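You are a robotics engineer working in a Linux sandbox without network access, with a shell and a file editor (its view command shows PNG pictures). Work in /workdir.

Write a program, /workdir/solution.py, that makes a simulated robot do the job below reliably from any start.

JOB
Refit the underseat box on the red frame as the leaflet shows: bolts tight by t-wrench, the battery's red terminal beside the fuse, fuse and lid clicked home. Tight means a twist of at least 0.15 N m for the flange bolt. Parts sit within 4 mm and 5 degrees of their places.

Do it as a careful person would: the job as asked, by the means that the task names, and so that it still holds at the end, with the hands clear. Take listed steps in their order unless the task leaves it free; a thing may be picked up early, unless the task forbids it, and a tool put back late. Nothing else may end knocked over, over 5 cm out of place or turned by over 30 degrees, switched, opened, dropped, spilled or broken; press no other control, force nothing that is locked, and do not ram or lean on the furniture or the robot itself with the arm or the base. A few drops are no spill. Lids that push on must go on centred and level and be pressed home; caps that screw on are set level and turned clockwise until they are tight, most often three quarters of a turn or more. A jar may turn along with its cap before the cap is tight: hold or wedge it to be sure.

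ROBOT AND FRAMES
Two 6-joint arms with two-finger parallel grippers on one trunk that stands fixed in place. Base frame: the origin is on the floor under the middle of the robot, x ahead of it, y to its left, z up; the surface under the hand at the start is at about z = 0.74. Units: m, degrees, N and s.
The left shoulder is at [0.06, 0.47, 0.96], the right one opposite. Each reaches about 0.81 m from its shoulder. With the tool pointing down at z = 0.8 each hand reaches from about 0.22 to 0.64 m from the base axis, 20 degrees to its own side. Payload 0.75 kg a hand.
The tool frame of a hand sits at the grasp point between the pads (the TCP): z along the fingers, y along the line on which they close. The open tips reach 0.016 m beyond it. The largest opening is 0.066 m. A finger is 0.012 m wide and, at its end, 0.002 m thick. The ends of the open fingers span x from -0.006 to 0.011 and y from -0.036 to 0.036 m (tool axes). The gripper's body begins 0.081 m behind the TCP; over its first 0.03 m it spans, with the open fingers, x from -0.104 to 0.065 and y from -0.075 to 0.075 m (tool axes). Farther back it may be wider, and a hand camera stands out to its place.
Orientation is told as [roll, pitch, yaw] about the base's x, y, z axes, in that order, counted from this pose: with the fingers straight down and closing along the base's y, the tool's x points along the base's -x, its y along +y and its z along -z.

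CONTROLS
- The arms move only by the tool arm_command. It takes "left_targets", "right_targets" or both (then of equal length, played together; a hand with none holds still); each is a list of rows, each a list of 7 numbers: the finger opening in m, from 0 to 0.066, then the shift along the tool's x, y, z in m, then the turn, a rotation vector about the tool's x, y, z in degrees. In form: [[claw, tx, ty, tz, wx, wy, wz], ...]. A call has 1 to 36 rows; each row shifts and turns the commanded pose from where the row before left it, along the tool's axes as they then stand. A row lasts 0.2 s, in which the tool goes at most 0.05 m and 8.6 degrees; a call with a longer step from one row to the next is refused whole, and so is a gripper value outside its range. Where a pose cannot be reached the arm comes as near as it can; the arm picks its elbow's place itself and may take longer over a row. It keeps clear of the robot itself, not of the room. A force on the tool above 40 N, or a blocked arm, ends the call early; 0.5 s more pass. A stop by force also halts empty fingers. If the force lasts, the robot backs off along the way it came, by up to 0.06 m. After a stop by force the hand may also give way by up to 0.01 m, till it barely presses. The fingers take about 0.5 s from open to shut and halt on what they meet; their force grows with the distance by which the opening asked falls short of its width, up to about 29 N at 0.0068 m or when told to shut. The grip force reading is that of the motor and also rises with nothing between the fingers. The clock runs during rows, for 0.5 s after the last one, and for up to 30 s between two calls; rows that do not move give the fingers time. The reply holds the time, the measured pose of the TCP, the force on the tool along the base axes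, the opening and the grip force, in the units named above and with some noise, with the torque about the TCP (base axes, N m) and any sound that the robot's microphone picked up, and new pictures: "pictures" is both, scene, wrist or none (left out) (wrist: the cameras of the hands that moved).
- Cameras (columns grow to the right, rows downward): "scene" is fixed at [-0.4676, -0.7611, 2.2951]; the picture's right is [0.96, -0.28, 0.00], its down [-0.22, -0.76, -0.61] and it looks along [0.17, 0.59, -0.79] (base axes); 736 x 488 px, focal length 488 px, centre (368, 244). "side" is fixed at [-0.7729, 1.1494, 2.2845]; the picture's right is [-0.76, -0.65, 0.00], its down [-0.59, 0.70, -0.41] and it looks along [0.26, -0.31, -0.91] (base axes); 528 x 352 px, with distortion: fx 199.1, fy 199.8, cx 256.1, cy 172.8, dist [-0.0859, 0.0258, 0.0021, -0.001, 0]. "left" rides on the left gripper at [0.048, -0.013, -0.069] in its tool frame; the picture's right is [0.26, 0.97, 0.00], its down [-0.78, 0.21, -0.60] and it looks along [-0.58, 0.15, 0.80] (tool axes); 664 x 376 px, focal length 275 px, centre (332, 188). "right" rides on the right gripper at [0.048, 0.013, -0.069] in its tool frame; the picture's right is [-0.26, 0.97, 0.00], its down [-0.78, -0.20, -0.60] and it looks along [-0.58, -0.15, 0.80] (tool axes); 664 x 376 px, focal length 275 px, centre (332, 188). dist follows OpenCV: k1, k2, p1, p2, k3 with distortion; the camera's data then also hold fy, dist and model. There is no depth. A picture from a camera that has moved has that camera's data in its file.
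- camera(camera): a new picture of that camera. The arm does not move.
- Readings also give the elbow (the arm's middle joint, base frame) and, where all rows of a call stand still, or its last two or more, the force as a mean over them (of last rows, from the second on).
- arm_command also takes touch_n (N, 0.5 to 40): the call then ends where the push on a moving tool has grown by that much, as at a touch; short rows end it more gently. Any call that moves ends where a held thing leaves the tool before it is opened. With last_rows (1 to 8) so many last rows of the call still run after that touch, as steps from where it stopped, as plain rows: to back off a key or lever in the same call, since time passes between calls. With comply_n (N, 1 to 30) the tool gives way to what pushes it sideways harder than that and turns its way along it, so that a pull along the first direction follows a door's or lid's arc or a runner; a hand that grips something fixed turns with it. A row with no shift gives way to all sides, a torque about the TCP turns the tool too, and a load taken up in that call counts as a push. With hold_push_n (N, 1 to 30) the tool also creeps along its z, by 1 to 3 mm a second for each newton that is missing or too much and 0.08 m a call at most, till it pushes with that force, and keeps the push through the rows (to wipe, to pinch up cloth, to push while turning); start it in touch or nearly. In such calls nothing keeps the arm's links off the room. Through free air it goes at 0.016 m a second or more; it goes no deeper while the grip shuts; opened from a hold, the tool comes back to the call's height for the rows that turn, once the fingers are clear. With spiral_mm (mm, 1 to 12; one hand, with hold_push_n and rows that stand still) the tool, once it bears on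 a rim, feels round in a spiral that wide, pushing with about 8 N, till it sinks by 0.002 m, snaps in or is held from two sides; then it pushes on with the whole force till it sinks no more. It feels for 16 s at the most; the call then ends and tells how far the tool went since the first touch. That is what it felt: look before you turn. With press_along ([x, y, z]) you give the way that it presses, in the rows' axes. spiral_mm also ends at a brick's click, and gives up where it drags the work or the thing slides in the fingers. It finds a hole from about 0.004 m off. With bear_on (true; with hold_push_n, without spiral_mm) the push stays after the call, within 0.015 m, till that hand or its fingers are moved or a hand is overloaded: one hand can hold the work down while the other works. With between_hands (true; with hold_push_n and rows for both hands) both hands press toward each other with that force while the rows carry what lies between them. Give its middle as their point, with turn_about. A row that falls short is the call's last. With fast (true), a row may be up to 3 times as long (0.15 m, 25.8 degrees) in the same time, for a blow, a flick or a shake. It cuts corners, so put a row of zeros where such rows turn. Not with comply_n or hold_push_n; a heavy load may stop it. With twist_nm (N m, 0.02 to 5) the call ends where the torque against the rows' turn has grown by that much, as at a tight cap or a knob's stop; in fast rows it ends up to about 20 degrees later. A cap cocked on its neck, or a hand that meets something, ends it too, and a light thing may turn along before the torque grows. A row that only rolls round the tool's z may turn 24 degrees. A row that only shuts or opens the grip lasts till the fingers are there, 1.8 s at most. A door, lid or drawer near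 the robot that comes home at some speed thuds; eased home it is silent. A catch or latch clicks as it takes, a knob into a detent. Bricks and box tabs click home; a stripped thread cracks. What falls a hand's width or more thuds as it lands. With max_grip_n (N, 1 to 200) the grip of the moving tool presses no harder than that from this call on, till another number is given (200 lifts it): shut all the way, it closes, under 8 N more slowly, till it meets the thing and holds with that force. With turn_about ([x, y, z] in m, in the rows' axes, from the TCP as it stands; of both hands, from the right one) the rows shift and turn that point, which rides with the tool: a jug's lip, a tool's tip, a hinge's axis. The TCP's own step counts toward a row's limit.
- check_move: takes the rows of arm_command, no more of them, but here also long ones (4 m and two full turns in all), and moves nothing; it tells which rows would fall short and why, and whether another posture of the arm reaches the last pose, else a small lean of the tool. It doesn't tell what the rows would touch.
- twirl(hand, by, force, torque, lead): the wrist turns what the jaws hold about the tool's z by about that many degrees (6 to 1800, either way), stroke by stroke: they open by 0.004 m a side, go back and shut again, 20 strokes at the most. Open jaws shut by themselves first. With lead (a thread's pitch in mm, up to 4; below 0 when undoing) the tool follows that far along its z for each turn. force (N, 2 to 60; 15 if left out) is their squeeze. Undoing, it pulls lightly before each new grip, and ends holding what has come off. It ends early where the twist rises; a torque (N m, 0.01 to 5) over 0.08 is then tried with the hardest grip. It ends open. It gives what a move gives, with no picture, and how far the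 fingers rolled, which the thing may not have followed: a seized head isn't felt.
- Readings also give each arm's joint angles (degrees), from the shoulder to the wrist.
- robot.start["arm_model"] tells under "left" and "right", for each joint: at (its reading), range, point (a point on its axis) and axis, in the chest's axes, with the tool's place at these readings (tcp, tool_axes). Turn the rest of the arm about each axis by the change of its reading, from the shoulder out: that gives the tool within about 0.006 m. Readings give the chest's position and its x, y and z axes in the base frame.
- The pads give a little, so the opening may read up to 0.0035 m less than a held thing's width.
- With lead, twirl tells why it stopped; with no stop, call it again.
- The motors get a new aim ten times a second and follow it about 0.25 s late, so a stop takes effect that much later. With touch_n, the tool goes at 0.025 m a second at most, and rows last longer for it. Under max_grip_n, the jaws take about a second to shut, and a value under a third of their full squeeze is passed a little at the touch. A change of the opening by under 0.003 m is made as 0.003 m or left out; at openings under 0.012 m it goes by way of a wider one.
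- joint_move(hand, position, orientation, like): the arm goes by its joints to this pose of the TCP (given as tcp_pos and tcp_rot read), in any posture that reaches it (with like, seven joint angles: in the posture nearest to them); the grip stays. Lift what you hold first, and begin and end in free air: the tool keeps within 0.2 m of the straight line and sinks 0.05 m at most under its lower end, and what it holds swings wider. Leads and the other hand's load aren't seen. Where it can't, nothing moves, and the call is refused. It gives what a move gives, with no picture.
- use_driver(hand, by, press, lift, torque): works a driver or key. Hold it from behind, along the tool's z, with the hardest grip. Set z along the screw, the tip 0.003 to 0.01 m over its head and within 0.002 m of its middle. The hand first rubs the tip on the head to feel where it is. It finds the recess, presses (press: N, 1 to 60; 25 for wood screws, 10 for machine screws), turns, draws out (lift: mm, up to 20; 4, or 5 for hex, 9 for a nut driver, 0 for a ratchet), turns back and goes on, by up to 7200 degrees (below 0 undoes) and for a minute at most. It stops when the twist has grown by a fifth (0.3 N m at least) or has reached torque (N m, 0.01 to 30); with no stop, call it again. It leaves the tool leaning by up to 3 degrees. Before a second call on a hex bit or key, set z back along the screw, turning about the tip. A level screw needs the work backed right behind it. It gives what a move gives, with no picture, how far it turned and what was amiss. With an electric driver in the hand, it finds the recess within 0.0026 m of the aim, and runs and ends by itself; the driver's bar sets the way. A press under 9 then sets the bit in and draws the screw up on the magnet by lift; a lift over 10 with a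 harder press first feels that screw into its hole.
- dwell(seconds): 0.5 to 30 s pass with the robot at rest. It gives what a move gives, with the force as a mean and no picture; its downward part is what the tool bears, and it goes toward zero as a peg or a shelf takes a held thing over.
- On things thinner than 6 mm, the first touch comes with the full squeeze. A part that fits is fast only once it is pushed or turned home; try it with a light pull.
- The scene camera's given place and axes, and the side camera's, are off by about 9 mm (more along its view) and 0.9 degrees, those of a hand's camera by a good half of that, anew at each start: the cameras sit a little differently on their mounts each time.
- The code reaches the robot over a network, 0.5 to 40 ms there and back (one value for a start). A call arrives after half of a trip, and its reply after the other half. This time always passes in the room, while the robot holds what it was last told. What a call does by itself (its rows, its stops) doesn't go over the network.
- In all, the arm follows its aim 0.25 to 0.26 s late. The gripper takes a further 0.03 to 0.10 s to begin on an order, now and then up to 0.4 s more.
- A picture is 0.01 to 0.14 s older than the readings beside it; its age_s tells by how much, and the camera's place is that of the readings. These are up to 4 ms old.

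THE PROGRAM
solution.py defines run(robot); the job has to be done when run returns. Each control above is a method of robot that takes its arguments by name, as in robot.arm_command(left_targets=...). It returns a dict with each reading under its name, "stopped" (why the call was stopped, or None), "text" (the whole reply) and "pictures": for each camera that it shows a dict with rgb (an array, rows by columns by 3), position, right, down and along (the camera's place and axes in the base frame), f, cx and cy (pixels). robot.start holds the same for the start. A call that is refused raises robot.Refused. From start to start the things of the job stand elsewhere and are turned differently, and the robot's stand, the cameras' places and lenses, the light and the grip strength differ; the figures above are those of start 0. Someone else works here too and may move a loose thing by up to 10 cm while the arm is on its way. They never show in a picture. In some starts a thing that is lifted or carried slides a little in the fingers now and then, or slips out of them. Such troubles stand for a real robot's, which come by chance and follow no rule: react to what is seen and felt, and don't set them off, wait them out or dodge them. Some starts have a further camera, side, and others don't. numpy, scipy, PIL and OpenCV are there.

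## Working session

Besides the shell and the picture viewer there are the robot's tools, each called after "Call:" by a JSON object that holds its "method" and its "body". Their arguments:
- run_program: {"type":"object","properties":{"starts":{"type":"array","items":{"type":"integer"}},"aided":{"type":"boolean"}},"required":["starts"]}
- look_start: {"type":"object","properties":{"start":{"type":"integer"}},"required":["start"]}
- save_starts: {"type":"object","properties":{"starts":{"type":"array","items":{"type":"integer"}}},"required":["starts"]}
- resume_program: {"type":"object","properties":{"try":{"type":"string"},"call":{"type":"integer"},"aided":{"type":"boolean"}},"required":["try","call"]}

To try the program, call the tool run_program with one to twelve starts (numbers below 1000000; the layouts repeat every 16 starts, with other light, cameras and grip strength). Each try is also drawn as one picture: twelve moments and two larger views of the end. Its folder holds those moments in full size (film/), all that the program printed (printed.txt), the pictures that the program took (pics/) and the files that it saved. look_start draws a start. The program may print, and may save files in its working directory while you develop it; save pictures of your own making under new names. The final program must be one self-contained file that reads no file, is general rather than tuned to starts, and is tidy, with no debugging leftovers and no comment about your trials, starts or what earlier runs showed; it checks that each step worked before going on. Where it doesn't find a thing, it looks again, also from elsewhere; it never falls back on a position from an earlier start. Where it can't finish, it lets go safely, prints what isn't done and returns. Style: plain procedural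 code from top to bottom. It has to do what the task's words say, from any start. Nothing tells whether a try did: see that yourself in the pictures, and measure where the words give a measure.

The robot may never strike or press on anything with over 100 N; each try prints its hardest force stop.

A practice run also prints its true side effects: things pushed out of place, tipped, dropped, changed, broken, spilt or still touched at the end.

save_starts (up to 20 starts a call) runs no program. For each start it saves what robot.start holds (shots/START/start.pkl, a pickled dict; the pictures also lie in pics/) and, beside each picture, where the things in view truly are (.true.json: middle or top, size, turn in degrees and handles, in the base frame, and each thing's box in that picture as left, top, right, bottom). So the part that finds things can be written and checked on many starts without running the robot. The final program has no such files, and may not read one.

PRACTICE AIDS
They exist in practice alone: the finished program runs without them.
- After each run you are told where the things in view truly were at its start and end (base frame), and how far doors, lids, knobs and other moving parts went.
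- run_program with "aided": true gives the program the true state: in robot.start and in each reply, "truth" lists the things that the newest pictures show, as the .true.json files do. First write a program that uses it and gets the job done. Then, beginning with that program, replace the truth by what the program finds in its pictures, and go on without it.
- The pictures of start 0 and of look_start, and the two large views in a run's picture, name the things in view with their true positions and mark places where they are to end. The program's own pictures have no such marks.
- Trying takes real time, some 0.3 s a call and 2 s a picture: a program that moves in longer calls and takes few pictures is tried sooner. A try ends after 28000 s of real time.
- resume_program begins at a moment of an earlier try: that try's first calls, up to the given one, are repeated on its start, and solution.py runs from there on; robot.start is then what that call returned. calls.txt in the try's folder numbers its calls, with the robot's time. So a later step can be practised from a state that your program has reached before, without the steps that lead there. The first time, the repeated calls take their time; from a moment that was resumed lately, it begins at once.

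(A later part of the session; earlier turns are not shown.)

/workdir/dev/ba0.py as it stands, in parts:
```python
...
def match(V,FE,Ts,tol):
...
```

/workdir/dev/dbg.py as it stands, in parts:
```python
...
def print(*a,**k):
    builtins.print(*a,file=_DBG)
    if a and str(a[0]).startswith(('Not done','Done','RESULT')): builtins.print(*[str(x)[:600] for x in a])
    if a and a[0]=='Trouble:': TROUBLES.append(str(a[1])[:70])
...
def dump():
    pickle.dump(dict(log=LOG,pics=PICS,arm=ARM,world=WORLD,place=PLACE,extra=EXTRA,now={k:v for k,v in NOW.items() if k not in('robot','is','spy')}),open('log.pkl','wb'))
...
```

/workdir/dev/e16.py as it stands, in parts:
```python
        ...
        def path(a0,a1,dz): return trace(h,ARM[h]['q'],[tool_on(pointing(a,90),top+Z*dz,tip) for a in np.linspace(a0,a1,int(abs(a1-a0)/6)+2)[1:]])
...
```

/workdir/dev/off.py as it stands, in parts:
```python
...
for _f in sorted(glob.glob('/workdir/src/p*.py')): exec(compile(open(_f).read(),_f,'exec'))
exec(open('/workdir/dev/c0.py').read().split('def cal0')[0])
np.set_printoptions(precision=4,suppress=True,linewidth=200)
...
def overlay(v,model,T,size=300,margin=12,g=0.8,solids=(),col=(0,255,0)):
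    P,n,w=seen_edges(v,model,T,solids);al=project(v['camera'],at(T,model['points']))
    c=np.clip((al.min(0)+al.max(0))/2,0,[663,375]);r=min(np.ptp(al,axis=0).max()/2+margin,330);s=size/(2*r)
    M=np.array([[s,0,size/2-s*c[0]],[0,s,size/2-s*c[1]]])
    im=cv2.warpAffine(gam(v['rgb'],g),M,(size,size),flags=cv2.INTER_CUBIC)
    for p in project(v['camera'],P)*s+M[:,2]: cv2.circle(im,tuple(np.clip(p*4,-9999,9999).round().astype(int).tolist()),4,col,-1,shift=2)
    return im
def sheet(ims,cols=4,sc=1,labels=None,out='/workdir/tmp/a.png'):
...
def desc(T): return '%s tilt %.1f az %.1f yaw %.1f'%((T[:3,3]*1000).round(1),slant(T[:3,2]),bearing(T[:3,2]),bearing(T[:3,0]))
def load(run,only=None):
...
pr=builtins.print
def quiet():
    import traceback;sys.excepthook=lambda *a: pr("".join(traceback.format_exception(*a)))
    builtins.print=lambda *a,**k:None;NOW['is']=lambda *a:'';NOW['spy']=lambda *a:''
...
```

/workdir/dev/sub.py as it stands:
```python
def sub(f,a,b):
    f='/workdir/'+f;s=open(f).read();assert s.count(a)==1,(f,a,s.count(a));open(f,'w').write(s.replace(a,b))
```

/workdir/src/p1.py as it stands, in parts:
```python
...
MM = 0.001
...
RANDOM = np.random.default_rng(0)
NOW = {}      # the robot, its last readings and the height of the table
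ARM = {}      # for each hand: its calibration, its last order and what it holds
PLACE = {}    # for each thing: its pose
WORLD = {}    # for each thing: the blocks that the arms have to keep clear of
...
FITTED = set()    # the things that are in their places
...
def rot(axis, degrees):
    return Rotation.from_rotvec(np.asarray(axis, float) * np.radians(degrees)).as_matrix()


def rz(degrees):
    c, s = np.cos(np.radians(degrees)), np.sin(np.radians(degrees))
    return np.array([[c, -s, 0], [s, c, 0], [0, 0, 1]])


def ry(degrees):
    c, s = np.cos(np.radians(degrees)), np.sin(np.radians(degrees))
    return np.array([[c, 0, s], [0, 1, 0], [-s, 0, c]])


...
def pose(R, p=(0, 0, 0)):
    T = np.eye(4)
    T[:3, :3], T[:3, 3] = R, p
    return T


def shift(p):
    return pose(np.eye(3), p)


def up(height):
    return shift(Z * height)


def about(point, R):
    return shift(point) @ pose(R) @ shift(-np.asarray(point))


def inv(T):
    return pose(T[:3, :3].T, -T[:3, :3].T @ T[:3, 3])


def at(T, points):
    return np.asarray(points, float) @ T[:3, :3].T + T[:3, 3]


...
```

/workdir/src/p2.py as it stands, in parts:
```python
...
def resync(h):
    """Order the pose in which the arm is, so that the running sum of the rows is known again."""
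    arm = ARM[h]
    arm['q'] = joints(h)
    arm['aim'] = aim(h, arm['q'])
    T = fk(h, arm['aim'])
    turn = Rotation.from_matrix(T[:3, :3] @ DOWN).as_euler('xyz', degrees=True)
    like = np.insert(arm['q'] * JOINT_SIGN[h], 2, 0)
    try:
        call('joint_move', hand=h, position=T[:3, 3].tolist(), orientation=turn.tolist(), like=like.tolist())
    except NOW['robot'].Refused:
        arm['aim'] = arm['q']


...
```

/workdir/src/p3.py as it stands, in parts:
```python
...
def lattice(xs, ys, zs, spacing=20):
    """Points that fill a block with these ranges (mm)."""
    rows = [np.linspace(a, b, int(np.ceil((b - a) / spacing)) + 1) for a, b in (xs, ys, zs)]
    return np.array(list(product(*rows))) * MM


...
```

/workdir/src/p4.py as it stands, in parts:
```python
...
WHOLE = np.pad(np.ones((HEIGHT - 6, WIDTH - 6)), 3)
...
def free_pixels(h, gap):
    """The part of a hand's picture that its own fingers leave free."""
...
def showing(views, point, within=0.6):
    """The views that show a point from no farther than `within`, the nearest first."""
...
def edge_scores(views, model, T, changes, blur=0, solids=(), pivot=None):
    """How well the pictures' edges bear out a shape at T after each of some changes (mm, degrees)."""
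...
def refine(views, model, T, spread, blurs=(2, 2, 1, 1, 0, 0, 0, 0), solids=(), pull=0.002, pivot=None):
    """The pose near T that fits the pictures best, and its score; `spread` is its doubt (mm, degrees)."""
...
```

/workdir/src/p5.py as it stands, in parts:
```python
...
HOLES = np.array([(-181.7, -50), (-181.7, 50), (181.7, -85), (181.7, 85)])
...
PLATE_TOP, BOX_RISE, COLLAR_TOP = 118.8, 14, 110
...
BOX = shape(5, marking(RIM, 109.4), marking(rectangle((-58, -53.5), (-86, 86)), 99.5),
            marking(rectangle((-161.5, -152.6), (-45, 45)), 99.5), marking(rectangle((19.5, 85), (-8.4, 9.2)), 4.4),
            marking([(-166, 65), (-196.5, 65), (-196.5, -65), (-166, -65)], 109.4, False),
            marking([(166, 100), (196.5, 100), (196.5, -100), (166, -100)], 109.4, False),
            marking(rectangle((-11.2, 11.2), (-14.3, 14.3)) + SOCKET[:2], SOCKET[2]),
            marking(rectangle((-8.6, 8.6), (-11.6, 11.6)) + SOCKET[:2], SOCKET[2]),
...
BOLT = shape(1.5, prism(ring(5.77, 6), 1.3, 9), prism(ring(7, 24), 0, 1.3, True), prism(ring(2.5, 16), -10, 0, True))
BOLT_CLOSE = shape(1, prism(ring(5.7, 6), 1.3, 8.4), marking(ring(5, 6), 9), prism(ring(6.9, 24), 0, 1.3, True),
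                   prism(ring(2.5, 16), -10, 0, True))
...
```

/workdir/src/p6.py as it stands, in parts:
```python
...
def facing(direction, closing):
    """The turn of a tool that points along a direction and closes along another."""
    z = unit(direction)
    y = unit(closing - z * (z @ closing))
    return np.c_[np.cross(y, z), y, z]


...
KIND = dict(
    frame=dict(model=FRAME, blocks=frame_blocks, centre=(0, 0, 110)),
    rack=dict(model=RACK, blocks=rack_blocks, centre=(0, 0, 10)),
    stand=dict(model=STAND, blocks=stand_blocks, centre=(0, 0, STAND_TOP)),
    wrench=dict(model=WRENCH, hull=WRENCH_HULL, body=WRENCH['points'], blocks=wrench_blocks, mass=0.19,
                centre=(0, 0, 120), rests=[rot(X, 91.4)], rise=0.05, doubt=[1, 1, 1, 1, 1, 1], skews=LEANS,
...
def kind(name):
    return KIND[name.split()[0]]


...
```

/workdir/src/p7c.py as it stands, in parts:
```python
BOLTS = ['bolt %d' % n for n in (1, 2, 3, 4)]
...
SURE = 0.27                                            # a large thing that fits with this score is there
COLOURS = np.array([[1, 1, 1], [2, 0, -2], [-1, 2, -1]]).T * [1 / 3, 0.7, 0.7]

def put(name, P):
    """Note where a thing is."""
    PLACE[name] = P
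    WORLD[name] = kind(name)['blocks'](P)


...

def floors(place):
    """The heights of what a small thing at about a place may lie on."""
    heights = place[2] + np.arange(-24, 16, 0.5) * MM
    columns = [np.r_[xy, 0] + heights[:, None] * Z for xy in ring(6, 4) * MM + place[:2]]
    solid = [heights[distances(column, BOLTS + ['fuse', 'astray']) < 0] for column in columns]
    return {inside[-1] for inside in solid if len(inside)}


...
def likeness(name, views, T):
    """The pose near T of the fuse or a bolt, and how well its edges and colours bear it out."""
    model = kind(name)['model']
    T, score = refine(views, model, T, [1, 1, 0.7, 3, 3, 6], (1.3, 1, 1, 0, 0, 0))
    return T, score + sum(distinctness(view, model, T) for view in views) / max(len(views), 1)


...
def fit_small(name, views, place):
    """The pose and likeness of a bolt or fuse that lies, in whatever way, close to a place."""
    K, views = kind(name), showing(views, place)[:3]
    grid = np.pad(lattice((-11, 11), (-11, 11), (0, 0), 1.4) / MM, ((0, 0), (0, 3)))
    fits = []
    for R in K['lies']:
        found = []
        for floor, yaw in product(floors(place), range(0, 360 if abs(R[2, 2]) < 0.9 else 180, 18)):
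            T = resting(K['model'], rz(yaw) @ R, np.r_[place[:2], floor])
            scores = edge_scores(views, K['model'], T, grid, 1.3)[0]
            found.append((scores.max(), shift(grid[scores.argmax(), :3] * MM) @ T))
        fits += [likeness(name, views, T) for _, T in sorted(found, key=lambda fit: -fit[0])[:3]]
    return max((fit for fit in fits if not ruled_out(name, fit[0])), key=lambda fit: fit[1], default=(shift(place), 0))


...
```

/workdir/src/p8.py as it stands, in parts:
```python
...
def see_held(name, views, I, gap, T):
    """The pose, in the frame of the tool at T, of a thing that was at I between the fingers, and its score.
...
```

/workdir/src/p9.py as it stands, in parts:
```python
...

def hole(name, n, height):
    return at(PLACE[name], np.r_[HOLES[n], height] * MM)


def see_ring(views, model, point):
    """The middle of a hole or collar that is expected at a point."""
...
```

```bash
cd /workdir; export OMP_NUM_THREADS=1; python - <<'E'
import re,glob,collections,numpy as np
S=collections.defaultdict(list)
for f in glob.glob('/workdir/runs/06[5-9]*/debug.txt')+glob.glob('/workdir/runs/07*/debug.txt'):
    for l in open(f):
        m=re.match(r'   pre (\w+).*\] (-?[\d.]+) \|',l)
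        if m: S['pre '+m[1]].append((float(m[2]),f[14:26],l.strip()[-75:]))
        m=re.match(r'   hold (\w+).*yaw \S+ (-?[\d.]+) [\d.]+ tilt',l)
        if m: S['hold '+m[1]].append((float(m[2]),f[14:26],l.strip()[-75:]))
        m=re.match(r'   fitted .*yaw \S+ (-?[\d.]+) \|',l)
        if m: S['fitted'].append((float(m[1]),f[14:26],l.strip()[-75:]))
        m=re.match(r'   watch \[.*?\] (-?[\d.]+) ',l)
        if m: S['watch'].append((float(m[1]),f[14:26],l.strip()[-75:]))
        m=re.match(r'   ring \[.*?\] (-?[\d.]+)',l)
        if m: S['ring'].append((float(m[1]),f[14:26],l.strip()[-75:]))
for k,v in sorted(S.items()):
    v.sort();print(k,len(v),np.percentile([a[0] for a in v],(0,2,10,50)).round(2))
    if k in('pre bolt','hold bolt','hold fuse','pre fuse'):
        for a in v[:6]: print('     ',a)
E
cat > tmp/lean.py <<'E'
import sys;sys.path.insert(0,'/workdir/dev')
from off import *
quiet()
NOW['table']=0.74
B=pose(rz(-90),np.array([0.545,0.05,0.754]));put('box',B);put('frame',up(-0.014)@B);FITTED.add('box')
def view(n,gap=0.066):
    d=json.load(open('/workdir/runs/077_start140/pics/%d_left.json'%n))
    U,_,Vt=np.linalg.svd(np.array([d['right'],d['down'],d['along']]).T)
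    return dict(number=n,hand='left',gap=gap,rgb=cv2.imread('/workdir/runs/077_start140/pics/%d_left.png'%n)[:,:,::-1].copy(),camera=pose(U@Vt,np.array(d['position'])),free=free_pixels('left',gap))
V=[]
for n in (363,365,367,412,422,424,428,463,465):
    v=view(n);eye=v['camera'][:3,3]
    fits=[]
    for k in range(6):
        S=about(eye,rot(RANDOM.normal(0,2,3),1))@B
        P=refine([v],BOX,S,[3,3,3,2,2,2],(4,3,3,2,2),pivot=eye,pull=0.0002)[0]
        fits.append(refine([v],BOX,P,[2,2,2,1,1,1],(2,1,1,1,0,0,0),pivot=at(P,[-0.15,0,0.1]),pull=0.0002))
    P,s=max(fits,key=lambda f:f[1]);pr(n,round(s,2),desc(P))
    v['camera']=B@inv(P)@v['camera'];V.append(v)
pickle.dump(V,open('/workdir/tmp/v140.pkl','wb'))
sheet([overlay(v,BOX,B,400) for v in V],5)
E
time python tmp/lean.py
```

```text
fitted 53 [0.27 0.3  0.49 0.54]
hold battery 147 [0.29 0.3  0.34 0.44]
hold bolt 415 [0.23 0.3  0.35 0.42]
      (0.23, '069_start42/', '29.0 yaw 0.1 0.23 0.0086 tilt 4 | TRUE off [ 1.4 -4.9  0.2] yaw 152 tilt 24')
      (0.24, '069_start42/', '46.1 yaw 0.0 0.24 0.0086 tilt 2 | TRUE off [ 2.4 -4.3 -0.4] yaw 151 tilt 22')
      (0.24, '069_start42/', '56.1 yaw 0.1 0.24 0.0086 tilt 3 | TRUE off [ 1.7 -3.9 -1.7] yaw 152 tilt 24')
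      (0.25, '069_start42/', '21.3 yaw 0.1 0.25 0.0086 tilt 3 | TRUE off [ 1.8 -4.8 -0.7] yaw 151 tilt 19')
      (0.25, '069_start42/', '89.1 yaw 0.0 0.25 0.0086 tilt 2 | TRUE off [ 1.4 -4.9 -0. ] yaw 151 tilt 20')
      (0.27, '066_start37/', '0 yaw -0.0 0.27 0.0126 tilt 103 | TRUE off [-1.4  0.5  0.1] yaw 31 tilt 106')
hold box 364 [0.23 0.35 0.4  0.45]
hold fuse 187 [0.17 0.2  0.34 0.39]
      (0.17, '067_start34/', '162.7 yaw -0.3 0.17 0.0209 tilt 4 | TRUE off [-1.6  4.6 -2.4] yaw 89 tilt 3')
      (0.17, '070_start49/', ' -36.7 yaw 1.1 0.17 0.0209 tilt 2 | TRUE off [-0.4  1.6 -2.8] yaw 91 tilt 3')
      (0.18, '070_start49/', '158.1 yaw 0.6 0.18 0.0209 tilt 2 | TRUE off [-0.1  1.4 -2.1] yaw -89 tilt 3')
      (0.19, '067_start34/', 'z 3.4 yaw -1.2 0.19 0.0209 tilt 9 | TRUE off [-1.4  4.3  0.5] yaw 89 tilt 3')
      (0.2, '067_start33/', '-135.9 yaw 0.6 0.2 0.0207 tilt 2 | TRUE off [-0.2  2.7 -2.2] yaw -90 tilt 0')
      (0.21, '067_start34/', ' 134.1 yaw 1.5 0.21 0.0209 tilt 4 | TRUE off [-1.6  1.8 -0.5] yaw 90 tilt 1')
hold lid 119 [0.2  0.39 0.43 0.47]
pre battery 78 [0.29 0.38 0.43 0.46]
pre bolt 404 [0.16 0.19 0.21 0.31]
      (0.16, '066_start31/', '-10.4 yaw 169.6 [0.5 0.2 0. ] 0.16 | TRUE off [0.3 0.3 0.5] yaw 55 tilt 106')
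      (0.16, '067_start37/', 'yaw 88.3 [ 0.1 -0.5 -0. ] 0.16 | TRUE off [ 0.6 -0.6 -0.4] yaw 114 tilt 100')
      (0.17, '069_start42/', 'yaw -6.7 [ 1.1 -0.6 -0. ] 0.17 | TRUE off [ 2.3 -0.2  0.1] yaw 158 tilt 177')
      (0.17, '072_start58/', '0 yaw 4.0 [ 0.3 -0.3 -0.1] 0.17 | TRUE off [ 1.6 -0.7  1.1] yaw 68 tilt 106')
      (0.18, '066_start25/', 'aw -178.3 [ 0.2 -0.7  0.1] 0.18 | TRUE off [ 0.2 -0.1  0.3] yaw -38 tilt 65')
      (0.18, '070_start53/', 'w 100.4 [ 0.4 -0.5  0. ] 0.18 | TRUE off [ 0.4 -0.9 -0.3] yaw -146 tilt 106')
pre box 87 [0.42 0.44 0.47 0.55]
pre fuse 146 [0.32 0.34 0.37 0.42]
      (0.32, '070_start61/', 'yaw -84.7 [ 0.8  1.4 -0.2] 0.32 | TRUE off [-1.2  0.7 -0.4] yaw 119 tilt 87')
      (0.33, '067_start33/', ' yaw -156.0 [ 0.3 -0.8 -0.1] 0.33 | TRUE off [ 0.3  0.6 -2. ] yaw 7 tilt 96')
      (0.34, '070_start61/', '2.2 yaw -101.1 [0.1 1.5 0.1] 0.34 | TRUE off [ 0.3  1.7 -1.4] yaw 79 tilt 0')
      (0.34, '076_start128', ' yaw -119.7 [ 0.3  0.1 -0. ] 0.34 | TRUE off [-0.  -0.7 -0.1] yaw 60 tilt 0')
      (0.35, '069_start40/', '8.4 yaw -138.2 [ 1.3  0.  -0. ] 0.35 | TRUE off [1.8 1.6 0. ] yaw 41 tilt 0')
      (0.35, '075_start93/', 'aw -104.3 [ 0.3 -0.4 -0.3] 0.35 | TRUE off [-0.5 -1.3 -0.4] yaw 119 tilt 87')
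pre lid 70 [0.12 0.31 0.37 0.42]
pre wrench 5 [0.22 0.22 0.22 0.23]
ring 525 [0.24 0.29 0.32 0.49]
watch 356 [0.01 0.1  0.16 0.23]
363 0.53 [543.7  48.7 744.7] tilt 1.6 az -75.1 yaw -90.4
365 0.46 [550.8  45.5 744.9] tilt 1.5 az -158.7 yaw -89.8
367 0.45 [549.3  54.  746.5] tilt 1.9 az -125.7 yaw -90.0
412 0.48 [548.8  54.2 751.4] tilt 1.3 az -133.3 yaw -90.0
422 0.43 [546.6  52.5 748.1] tilt 1.7 az -151.2 yaw -90.1
424 0.41 [545.5  52.1 747.2] tilt 1.4 az -156.9 yaw -90.3
428 0.44 [547.4  50.  749.4] tilt 1.9 az 138.9 yaw -91.1
463 0.43 [546.9  51.2 749.9] tilt 1.4 az -149.9 yaw -90.9
465 0.46 [541.5  51.1 747. ] tilt 1.2 az -97.0 yaw -90.9
real	0m3.927s
user	0m3.793s
sys	0m0.116s
```

View /workdir/tmp/a.png

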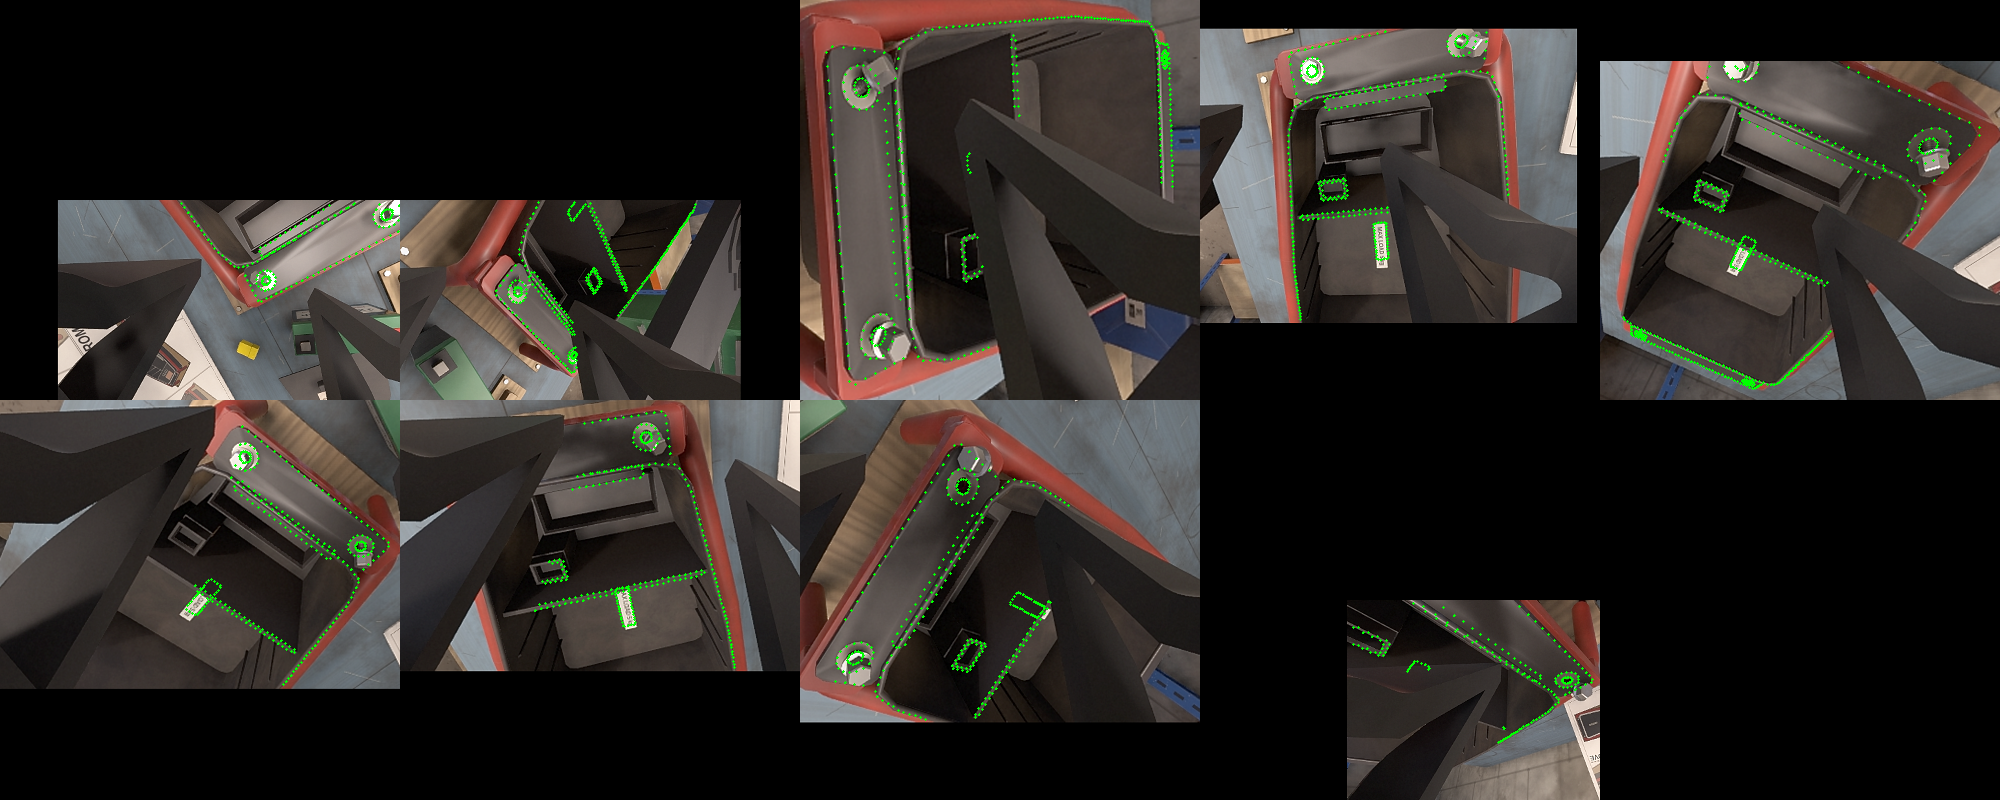

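```bash
cd /workdir; export OMP_NUM_THREADS=1; cat > tmp/ed.py <<'E'
exec(open('/workdir/dev/sub.py').read())
sub('src/p7c.py','''    """The pose and likeness of a bolt or fuse that lies, in whatever way, close to a place."""
    K, views = kind(name), showing(views, place)[:3]
    grid = np.pad(lattice((-11, 11), (-11, 11), (0, 0), 1.4) / MM, ((0, 0), (0, 3)))
    fits = []
''','''    """The pose and likeness of a bolt or fuse that lies, in whatever way, close to a place. A bolt may also
    lean in a collar of the box."""
    K, views = kind(name), showing(views, place)[:3]
    grid = np.pad(lattice((-11, 11), (-11, 11), (0, 0), 1.4) / MM, ((0, 0), (0, 3)))
    fits = [likeness(name, views, shift(hole('box', n, COLLAR_TOP)) @ pose(rz(yaw)) @ LEANING @ pose(rz(spin)))
            for n, yaw, spin in product(range(4), range(0, 360, 15), (0, 30))
            if name in BOLTS and np.linalg.norm(hole('box', n, COLLAR_TOP) - place) < 0.02]
''')
sub('src/p7c.py','''COLOURS = np.array(''','''LEANING = pose(ry(41), np.array([4.7, 0, 4.7]) * MM)   # a bolt that has tipped over in a collar
COLOURS = np.array(''')
sub('src/p9.py','''def hole(name, n, height):
    return at(PLACE[name], np.r_[HOLES[n], height] * MM)


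''','')
sub('src/p7c.py','''def floors(place):''','''def hole(name, n, height):
    return at(PLACE[name], np.r_[HOLES[n], height] * MM)


def floors(place):''')
E
python tmp/ed.py; cat > tmp/lean2.py <<'E'
import sys;sys.path.insert(0,'/workdir/dev')
from off import *
import itertools
quiet()
NOW['table']=0.74
B=pose(rz(-90),np.array([0.545,0.05,0.754]));put('box',B);put('frame',up(-0.014)@B);FITTED.add('box')
V=pickle.load(open('/workdir/tmp/v140.pkl','rb'));c=hole('box',1,COLLAR_TOP);pr(c,HOLES)
ims=[]
for a,b in [(0,1),(0,2),(1,2),(4,5),(5,6),(3,4),(7,8)]:
    W=[V[a],V[b]];t=time.time()
    P,s=fit_small('bolt 2',W,c+0.008*Z)
    seat=shift(c+0.0048*Z)
    U,su=max((refine(W,BOLT,seat@pose(rz(y)),[1,1,1,3,3,8],solids=WORLD['box']) for y in (0,20,40)),key=lambda f:f[1])
    pr(W[0]['number'],W[1]['number'],desc(shift(-c)@P),round(s,2),'upright score %.2f'%su,'%.1fs'%(time.time()-t))
    ims+=[overlay(v,BOLT,P,200) for v in W]
sheet(ims,7)
# the held bolt
def view(n,gap): return dict(number=n,hand='left',gap=gap,rgb=cv2.imread('/workdir/runs/077_start140/pics/%d_left.png'%n)[:,:,::-1].copy(),camera=ARM['left']['mount'],free=WHOLE)
WORLD.pop('box')
for n in (283,348,447,449):
    v=view(n,0.0126);r=[]
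    for how in KIND['bolt']['grips'][:6]:
        I,s=see_held('bolt 1',[v],inv(how['tool']),0.0126,pose(facing(-Z,Y)));r.append(round(s,2))
    pr(n,r)
E
python tmp/lean2.py
```

```text
[0.595  0.2317 0.864 ] [[-181.7  -50. ]
 [-181.7   50. ]
 [ 181.7  -85. ]
 [ 181.7   85. ]]
363 365 [ 2.7 -1.8  3.9] tilt 39.3 az -53.6 yaw -65.5 0.42 upright score 0.10 2.1s
363 367 [ 2.4 -2.3  3.9] tilt 39.6 az -44.7 yaw -1.8 0.41 upright score 0.14 2.0s
365 367 [ 2.9 -2.   4. ] tilt 40.4 az -48.5 yaw -63.0 0.41 upright score 0.16 2.0s
422 424 [ 2.6 -2.2  4. ] tilt 42.5 az -48.2 yaw 1.4 0.57 upright score 0.18 2.0s
424 428 [ 3.5 -1.8  3.9] tilt 42.3 az -54.8 yaw -64.1 0.49 upright score 0.18 1.9s
412 422 [ 2.7 -2.2  4.1] tilt 41.5 az -50.4 yaw -64.6 0.62 upright score 0.17 1.1s
463 465 [12.2  3.1  5.7] tilt 64.4 az 110.5 yaw 137.5 0.65 upright score 0.18 2.0s
283 [np.float64(0.08), np.float64(0.09), np.float64(0.08), np.float64(0.09), np.float64(0.09), np.float64(0.08)]
348 [np.float64(0.11), np.float64(0.12), np.float64(0.12), np.float64(0.09), np.float64(0.08), np.float64(0.08)]
447 [np.float64(0.08), np.float64(0.04), np.float64(0.08), np.float64(0.08), np.float64(0.08), np.float64(0.06)]
449 [np.float64(0.12), np.float64(0.08), np.float64(0.08), np.float64(0.07), np.float64(0.08), np.float64(0.07)]
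```

View /workdir/tmp/a.png

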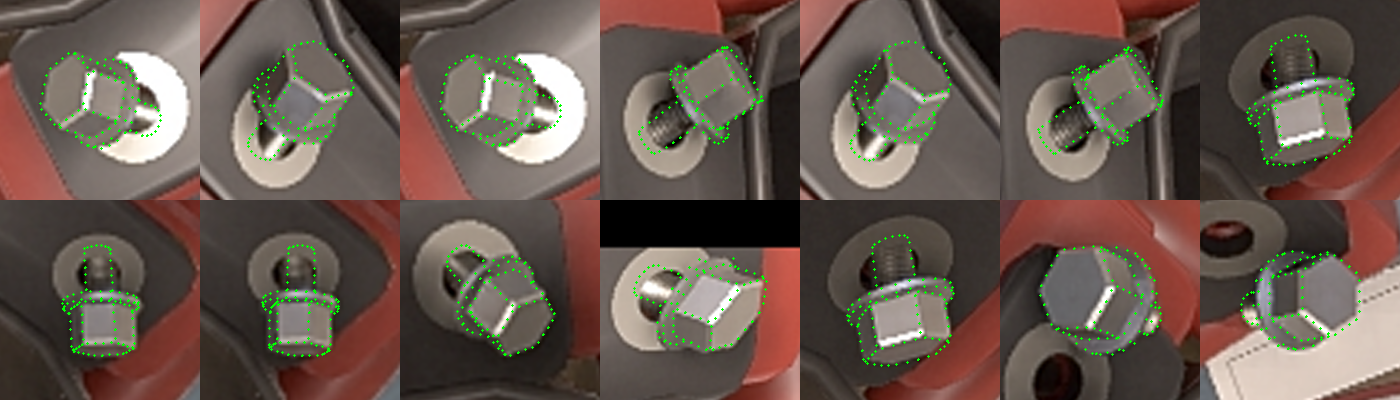

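```bash
cd /workdir; export OMP_NUM_THREADS=1; cat > tmp/lean3.py <<'E'
import sys;sys.path.insert(0,'/workdir/dev')
from off import *
quiet();WORLD.clear()
def view(n,cam): return dict(number=n,hand='left',gap=0.0126,rgb=cv2.imread('/workdir/runs/077_start140/pics/%d_left.png'%n)[:,:,::-1].copy(),camera=cam,free=WHOLE)
M=ARM['left']['mount'];G=KIND['bolt']['grips'][:6];T=pose(facing(-Z,Y))
best=(0,)
v=view(348,M)
for how in G:
    for spin in (0,20,40):
        I=inv(how['tool'])@pose(rz(spin))
        ch=np.pad(lattice((-6,6),(-6,6),(-6,6),1)/MM,((0,0),(0,3)))
        s=edge_scores([v],BOLT_CLOSE,I,ch,1)[0];J=shift(ch[s.argmax(),:3]*MM)@I
        J,sc=refine([v],BOLT_CLOSE,J,[1,1,1,3,3,3])
        if sc>best[0]: best=(sc,J,I)
d=(best[1]-best[2])[:3,3];pr(best[0],d*1000)
cam=shift(-d)@M;ims=[]
for n in (283,348,447,449):
    v=view(n,cam);r=[see_held('bolt 1',[v],inv(how['tool']),0.0126,T) for how in G]
    pr(n,[round(float(s),2) for _,s in r]);ims.append(overlay(v,BOLT_CLOSE,max(r,key=lambda f:f[1])[0],300))
sheet(ims,4)
E
python tmp/lean3.py; sed -n 1,175p src/p2.py
```

```text
0.40020040425949666 [ 0.0883 -6.5205  6.6294]
283 [0.44, 0.45, 0.45, 0.47, 0.47, 0.47]
348 [0.44, 0.44, 0.45, 0.45, 0.45, 0.45]
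447 [0.17, 0.16, 0.13, 0.14, 0.14, 0.15]
449 [0.19, 0.18, 0.16, 0.17, 0.17, 0.17]


# ------------------------------------------------- driving the soft joints

def call(control, **arguments):
    reply = getattr(NOW['robot'], control)(**arguments)
    if 'left_tcp_pos' in reply:
        NOW['read'] = reply
    heard = str(reply.get('heard'))
    NOW['clicks'] += heard.count('snap') + heard.count('click') - heard.count('pop')
    return reply


def torques(h, q, force, point):
    """The joint torques from a force on a point that is given in the tool frame."""
    axes, points, T = chain(h, q)
    return np.cross(axes, at(T, point) - points) @ force


def weights(h, q, mass, centre):
    """The joint torques from the arm's own weight, and those from a load with its centre in the tool frame."""
    axes, points, T = chain(h, q)
    shoulder, elbow, wrist = points[1:4]
    links = ((0.8, 0.3 * shoulder + 0.7 * elbow, 2), (0.35, 0.65 * elbow + 0.35 * wrist, 3),
             (0.45, 0.15 * elbow + 0.85 * wrist, 4), (0.85, wrist + 0.07 * T[:3, 2], 6))
    own = np.zeros(6)
    for kg, point, n in links:
        own[:n] -= 9.81 * kg * np.cross(axes[:n], point - points[:n])[:, 2]
    return own, torques(h, q, -9.81 * mass * Z, centre)


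def strain(h, q, load=None):
    """The torque on the shoulder, with what the hand holds or with a load of this mass and centre."""
    return sum(weights(h, q, *(load or (ARM[h]['mass'], ARM[h]['centre']))))[1]


def may_rise(h, q):
    return ARM[h]['mass'] < HEAVY or strain(h, q) < NOW['limit']


def tipped(h, T, degrees):
    """The tool's pose T with the wrist tipped toward the shoulder about the foot of what the hand holds."""
    outward = unit((at(T, -HAND * Z) - SHOULDER[h]) * [1, 1, 0])
    return about(at(T, ARM[h]['inside'][:3, 3]), rot(np.cross(outward, Z), degrees)) @ T


def spared(h, q0, q1):
    """The joints q1, with the load tipped a little if the shoulder would have to rise from q0 but cannot.
    Where that does not help, the shoulder stays behind."""
    if q1[1] > q0[1] - 0.1 or may_rise(h, q0):
        return q1
    for degrees in np.arange(0, 6, 0.1):
        q = solve(h, tipped(h, tool_at(h, q1), -degrees), q1, 0.5)
        if q is not None and q[1] >= q0[1]:
            return q
    return np.r_[q1[0], q0[1], q1[2:]]


def aim(h, q, way=0):
    """The aim that holds the joints at q against gravity, and against friction on their way."""
    own, load = weights(h, q, ARM[h]['mass'], ARM[h]['centre'])
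    sag = own * [0, 0.125, 0.15, 0.5, 0.3, 0] + np.degrees(load / STIFFNESS)
    friction = [0.13, 0.19, 0.12, 0.22, 0.25, 0.11] + np.abs(own + load) * [0, 0.08, 0.083, 0.12, 0, 0]
    return q - sag + friction * way


def send(h, aims, gap=None, **options):
    """Play a list of joint aims as rows, and tell if they ran to their end."""
    arm, rows = ARM[h], []
    arm['gap'] = arm['gap'] if gap is None else gap
    for q in aims:
        A, B = fk(h, arm['aim']), fk(h, q)
        n = int(max(apart(A, B) / 0.04, angle(A, B) / 7.5)) + 1
        for step in np.linspace(arm['aim'], q, n + 1)[1:]:
            B = fk(h, step)
            D, A = inv(A) @ B, B
            rows.append([float(x) for x in (arm['gap'], *D[:3, 3], *rvec(D[:3, :3]))])
        arm['aim'] = q
    for i in range(0, len(rows), 36):
        reply = call('arm_command', **{h + '_targets': rows[i:i + 36]}, **options)
        if reply['stopped'] or 'out of reach' in reply['text']:
            resync(h)
            if reply['stopped'] and not options:
                raise Failed('the %s arm was %s' % (h, reply['stopped']))
            return False
    return True


def resync(h):
    """Order the pose in which the arm is, so that the running sum of the rows is known again."""
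    arm = ARM[h]
    arm['q'] = joints(h)
    arm['aim'] = aim(h, arm['q'])
    T = fk(h, arm['aim'])
    turn = Rotation.from_matrix(T[:3, :3] @ DOWN).as_euler('xyz', degrees=True)
    like = np.insert(arm['q'] * JOINT_SIGN[h], 2, 0)
    try:
        call('joint_move', hand=h, position=T[:3, 3].tolist(), orientation=turn.tolist(), like=like.tolist())
    except NOW['robot'].Refused:
        arm['aim'] = arm['q']


def follow(h, qs, gap=None, **options):
    """Lead the joints through qs, taking up their friction on the way and easing off at the end.
    The more the shoulder bears, the more slowly it can rise."""
    last, way, aims = joints(h), np.zeros(6), []
    q = last
    for target in qs:
        target = spared(h, q, target)
        rows = int(max(q[1] - target[1], 0) / max(1.8 * (STALL - strain(h, q)), 0.25)) + 1
        for q in np.linspace(q, target, rows + 1)[1:]:
            moves = np.abs(q - last) > [0.03, 0.03 if may_rise(h, q) else 0.11, 0.03, 0.03, 0.03, 0.03]
            way, last = np.where(moves, np.sign(q - last), way), np.where(moves, q, last)
            aims.append(aim(h, q, 0.85 * way))
    ARM[h]['q'] = q
    return send(h, aims + [aims[-1], aim(h, q)], gap, **options)


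def learn(h, gain=0.2):
    """The sum of the rows drifts: after a move in free air, correct it by where the arm came to rest."""
    ARM[h]['aim'] = ARM[h]['aim'] + gain * np.clip(joints(h) - ARM[h]['q'], -2, 2)


def line(h, T, gap=None, step=0.02):
    qs = straight(h, ARM[h]['q'], T, step)
    if qs is None or not follow(h, qs, gap):
        raise Failed('a straight move is out of reach of the %s arm' % h)


def grip(h, gap):
    send(h, [ARM[h]['aim']] * 2, gap)
    return opening(h)


def settle(h, T, point=PAD, tolerance=0.0005, lever=0.012, tries=8):
    """Bring the tool to T by small pushes on a few joints at a time. What counts is the place of
    `point`, its height less than the rest, and the turn as it shows on an arm of length `lever`."""
    weight, boost = np.array([1, 1, 0.5]), np.full(6, 0.7)
    scatter = np.array([0.2, 0.35, 0.3, 0.2, 0.2, 0.1]) * MM
    for attempt in range(tries + 1):
        q = joints(h)
        now = tool_at(h, q)
        error = np.r_[(at(T, point) - at(now, point)) * weight, lever * np.radians(rvec((T @ inv(now))[:3, :3]))]
        if np.linalg.norm(error) < tolerance or attempt == tries:
            break
        J = np.radians(np.r_[[torques(h, q, row, point) for row in np.diag(weight)], lever * chain(h, q)[0].T])
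        plans, free = [], may_rise(h, q)
        for some in (list(c) for n in range(1, 6) for c in combinations(range(6), n)):
            dq = np.zeros(6)
            dq[some] = np.linalg.solve(J[:, some].T @ J[:, some] + 1e-7 * np.eye(len(some)), J[:, some].T @ error)
            if dq[1] >= 0 or free:
                plans.append((np.sum((error - J @ dq) ** 2) + 1e-7 * dq @ dq + np.sum(scatter[some] ** 2), dq))
        dq = min(plans, key=lambda plan: plan[0])[1]
        ARM[h]['q'] = q + dq
        send(h, [aim(h, q + dq, np.sign(dq) * boost)] * 2 + [aim(h, q + dq)])
        done = np.divide(joints(h) - q, dq, out=np.ones(6), where=dq != 0)
        boost += 0.12 * (done < 0.5) - 0.1 * (done > 1.5)
        learn(h, 0.3)
    ARM[h]['q'] = q
    return np.linalg.norm(error) < tolerance


def hold(h, name=None, points=(), mass=0, centre=PAD):
    """Note what a hand holds: its outline, mass and centre, in the tool frame."""
    ARM[h].update(thing=name, held=np.reshape(points, (-1, 3)), mass=mass, centre=centre)


def begin(robot):
    NOW.update(robot=robot, read=robot.start, table=0.74, pictures=0, clicks=0, missed=[], tried=[],
               chance=0, limit=STALL)
    cv2.setNumThreads(1)
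    for h in HANDS:
        ARM[h] = dict(gap=0.066, base=np.eye(4), bias=np.zeros(3), offsets=np.zeros(6), mount=MOUNT[h])
        hold(h)
        resync(h)
```

View /workdir/tmp/a.png

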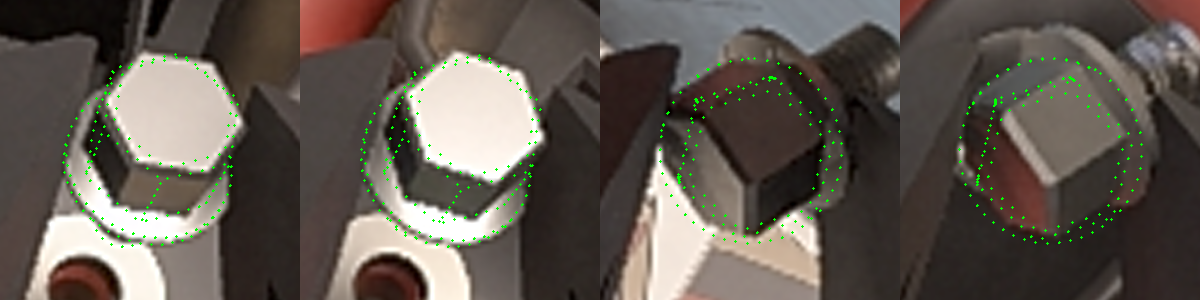

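```bash
cd /workdir; sed -n 95,185p src/p3.py
```

```text
    ways = unit([Z, -T[:3, 2], Z - T[:3, 2] + 1e-6, *[side + rise * Z for side in (X, -X, Y, -Y) for rise in (0, 1)]])
    fringe, seen = [(0, 0, *best)], {(0, 0, 0)}
    while fringe and best[0] < margin and len(seen) < 300:
        _, _, room, qs = heappop(fringe)
        best, inside = max(best, (room, qs), key=lambda way: way[0]), room < -0.003
        for way in ways[:3 if inside else None] if room < margin and len(qs) < 12 else ():
            U = shift(0.01 * way) @ tool_at(h, qs[-1])
            cell = tuple(np.round((U - T)[:3, 3] / 0.004))
            step = None if cell in seen else solve(h, U, qs[-1], 1)
            seen.add(cell)
            if step is not None and (not arriving or step[1] < qs[-1][1] or may_rise(h, step)):
                left = clearance(h, step, gap)
                if inside or left > min(room, 0.008) - 0.0005:
                    heappush(fringe, (0.002 * len(qs) - left - 0.3 * (U - T)[2, 3], len(seen), left, qs + [step]))
    return best[1]


def waypoints(h, q0, q1):
    """Postures by way of which the arm may get from q0 to q1, starting with these two."""
    nodes = [q0, q1, parked(h)]
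    for q in (q0, q1):
        T = tool_at(h, q)
        for rise, back in product((0, 0.04, 0.1, 0.18), (0, 0.05, 0.12)):
            nodes.append(solve(h, up(rise) @ T @ up(-back), q) if rise or back else None)
        nodes += [np.r_[q[0], parked(h)[1:3], q[3:]], np.r_[q[0], parked(h)[1:5], q[5]]]
        nodes += [q + by * np.array([0, -1, bend, 0, 0.8 - bend, 0]) for by, bend in ((10, 0), (20, 0), (20, 1), (35, 1))]
        for turn, *by in RANDOM.normal((0, 0, 0, 0.12), (80, 0.07, 0.07, 0.06), (40 * (ARM[h]['mass'] > HEAVY), 4)):
            nodes.append(solve(h, shift(by) @ about(at(T, ARM[h]['centre']), rz(turn)) @ T, q))
    nodes += list((q0 + q1) / 2 + RANDOM.normal(0, 1, (30, 6)) * [15, 15, 15, 25, 25, 25] - [0, 15, 0, 0, 0, 0])
    return np.array([q for q in nodes if q is not None and np.all((q > LOWEST) & (q < HIGHEST))])


def route(h, q1, gap=None, margin=0.015, lean=25):
    """A way for the joints to q1 that keeps clear of everything and a load about upright, or None."""
    def slope(q):
        return slant((tool_at(h, q) @ ARM[h]['inside'])[:3, 2]) if ARM[h]['mass'] > 0.1 else 0

    def room(q):
        return -1 if slope(q) > lean else clearance(h, q, gap)

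    def free(qs, need):
        return all(room(b) > need and (b[1] > a[1] - 0.1 or may_rise(h, a)) for a, b in zip(qs, qs[1:]))

    def leg(a, b, need):
        qs = straight(h, a, tool_at(h, b)) if ARM[h]['mass'] > HEAVY else None
        if qs and np.abs(qs[-1] - b).max() < 1 and min(abs(q[4]) for q in qs) > 12 and free([a] + qs, need):
            return qs
        return arc(h, a, b) if free([a] + arc(h, a, b, 0.02, 7), need) else None

    gap, lean = max(ARM[h]['gap'], gap or 0), lean + max(slope(ARM[h]['q']), slope(q1))
    first, last = way_out(h, ARM[h]['q'], gap, margin), way_out(h, q1, gap, margin, True)
    nodes = waypoints(h, first[-1], last[-1])
    cost = np.linalg.norm((nodes[:, None] - nodes) * [1, 1, 1, 0.4, 0.4, 0.2], axis=2) + 10
    rooms, legs = {}, {}
    while True:
        length, before = dijkstra(sparse.csr_matrix(cost), indices=1, return_predecessors=True)
        if np.isinf(length[0]):
            return None
        i, way = 0, first[1:]
        while i != 1:
            j = before[i]
            for k in {i, j} - set(rooms):
                rooms[k] = room(nodes[k])
            if j > 1 and rooms[j] < margin:
                cost[j], cost[:, j] = 0, 0
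                break
            if (i, j) not in legs:
                legs[i, j] = leg(nodes[i], nodes[j], min(margin, rooms[i] - MM, rooms[j] - MM))
            if legs[i, j] is None:
                cost[j, i] = 0
                break
            way += legs[i, j] + [nodes[j]] * int(j != 1)
            i = j
        else:
            return way + last[::-1]


def travel(h, q, gap=None):
    if q is None:
        raise Failed('a place is out of reach of the %s arm' % h)
    heavy = ARM[h]['mass'] > HEAVY
    for margin, lean in zip((0.05, 0.035, 0.035, 0.02) if heavy else (0.015, 0.015, 0.01, 0.006), (8, 8, 15, 25)):
        way = route(h, q, gap, margin, lean if heavy else 25)
        if way is not None and follow(h, way, gap):
            return learn(h)
    raise Failed('there is no free way for the %s arm' % h)


def park(h):
    if np.abs(ARM[h]['q'] - parked(h)).max() > 2:
        travel(h, parked(h))
```

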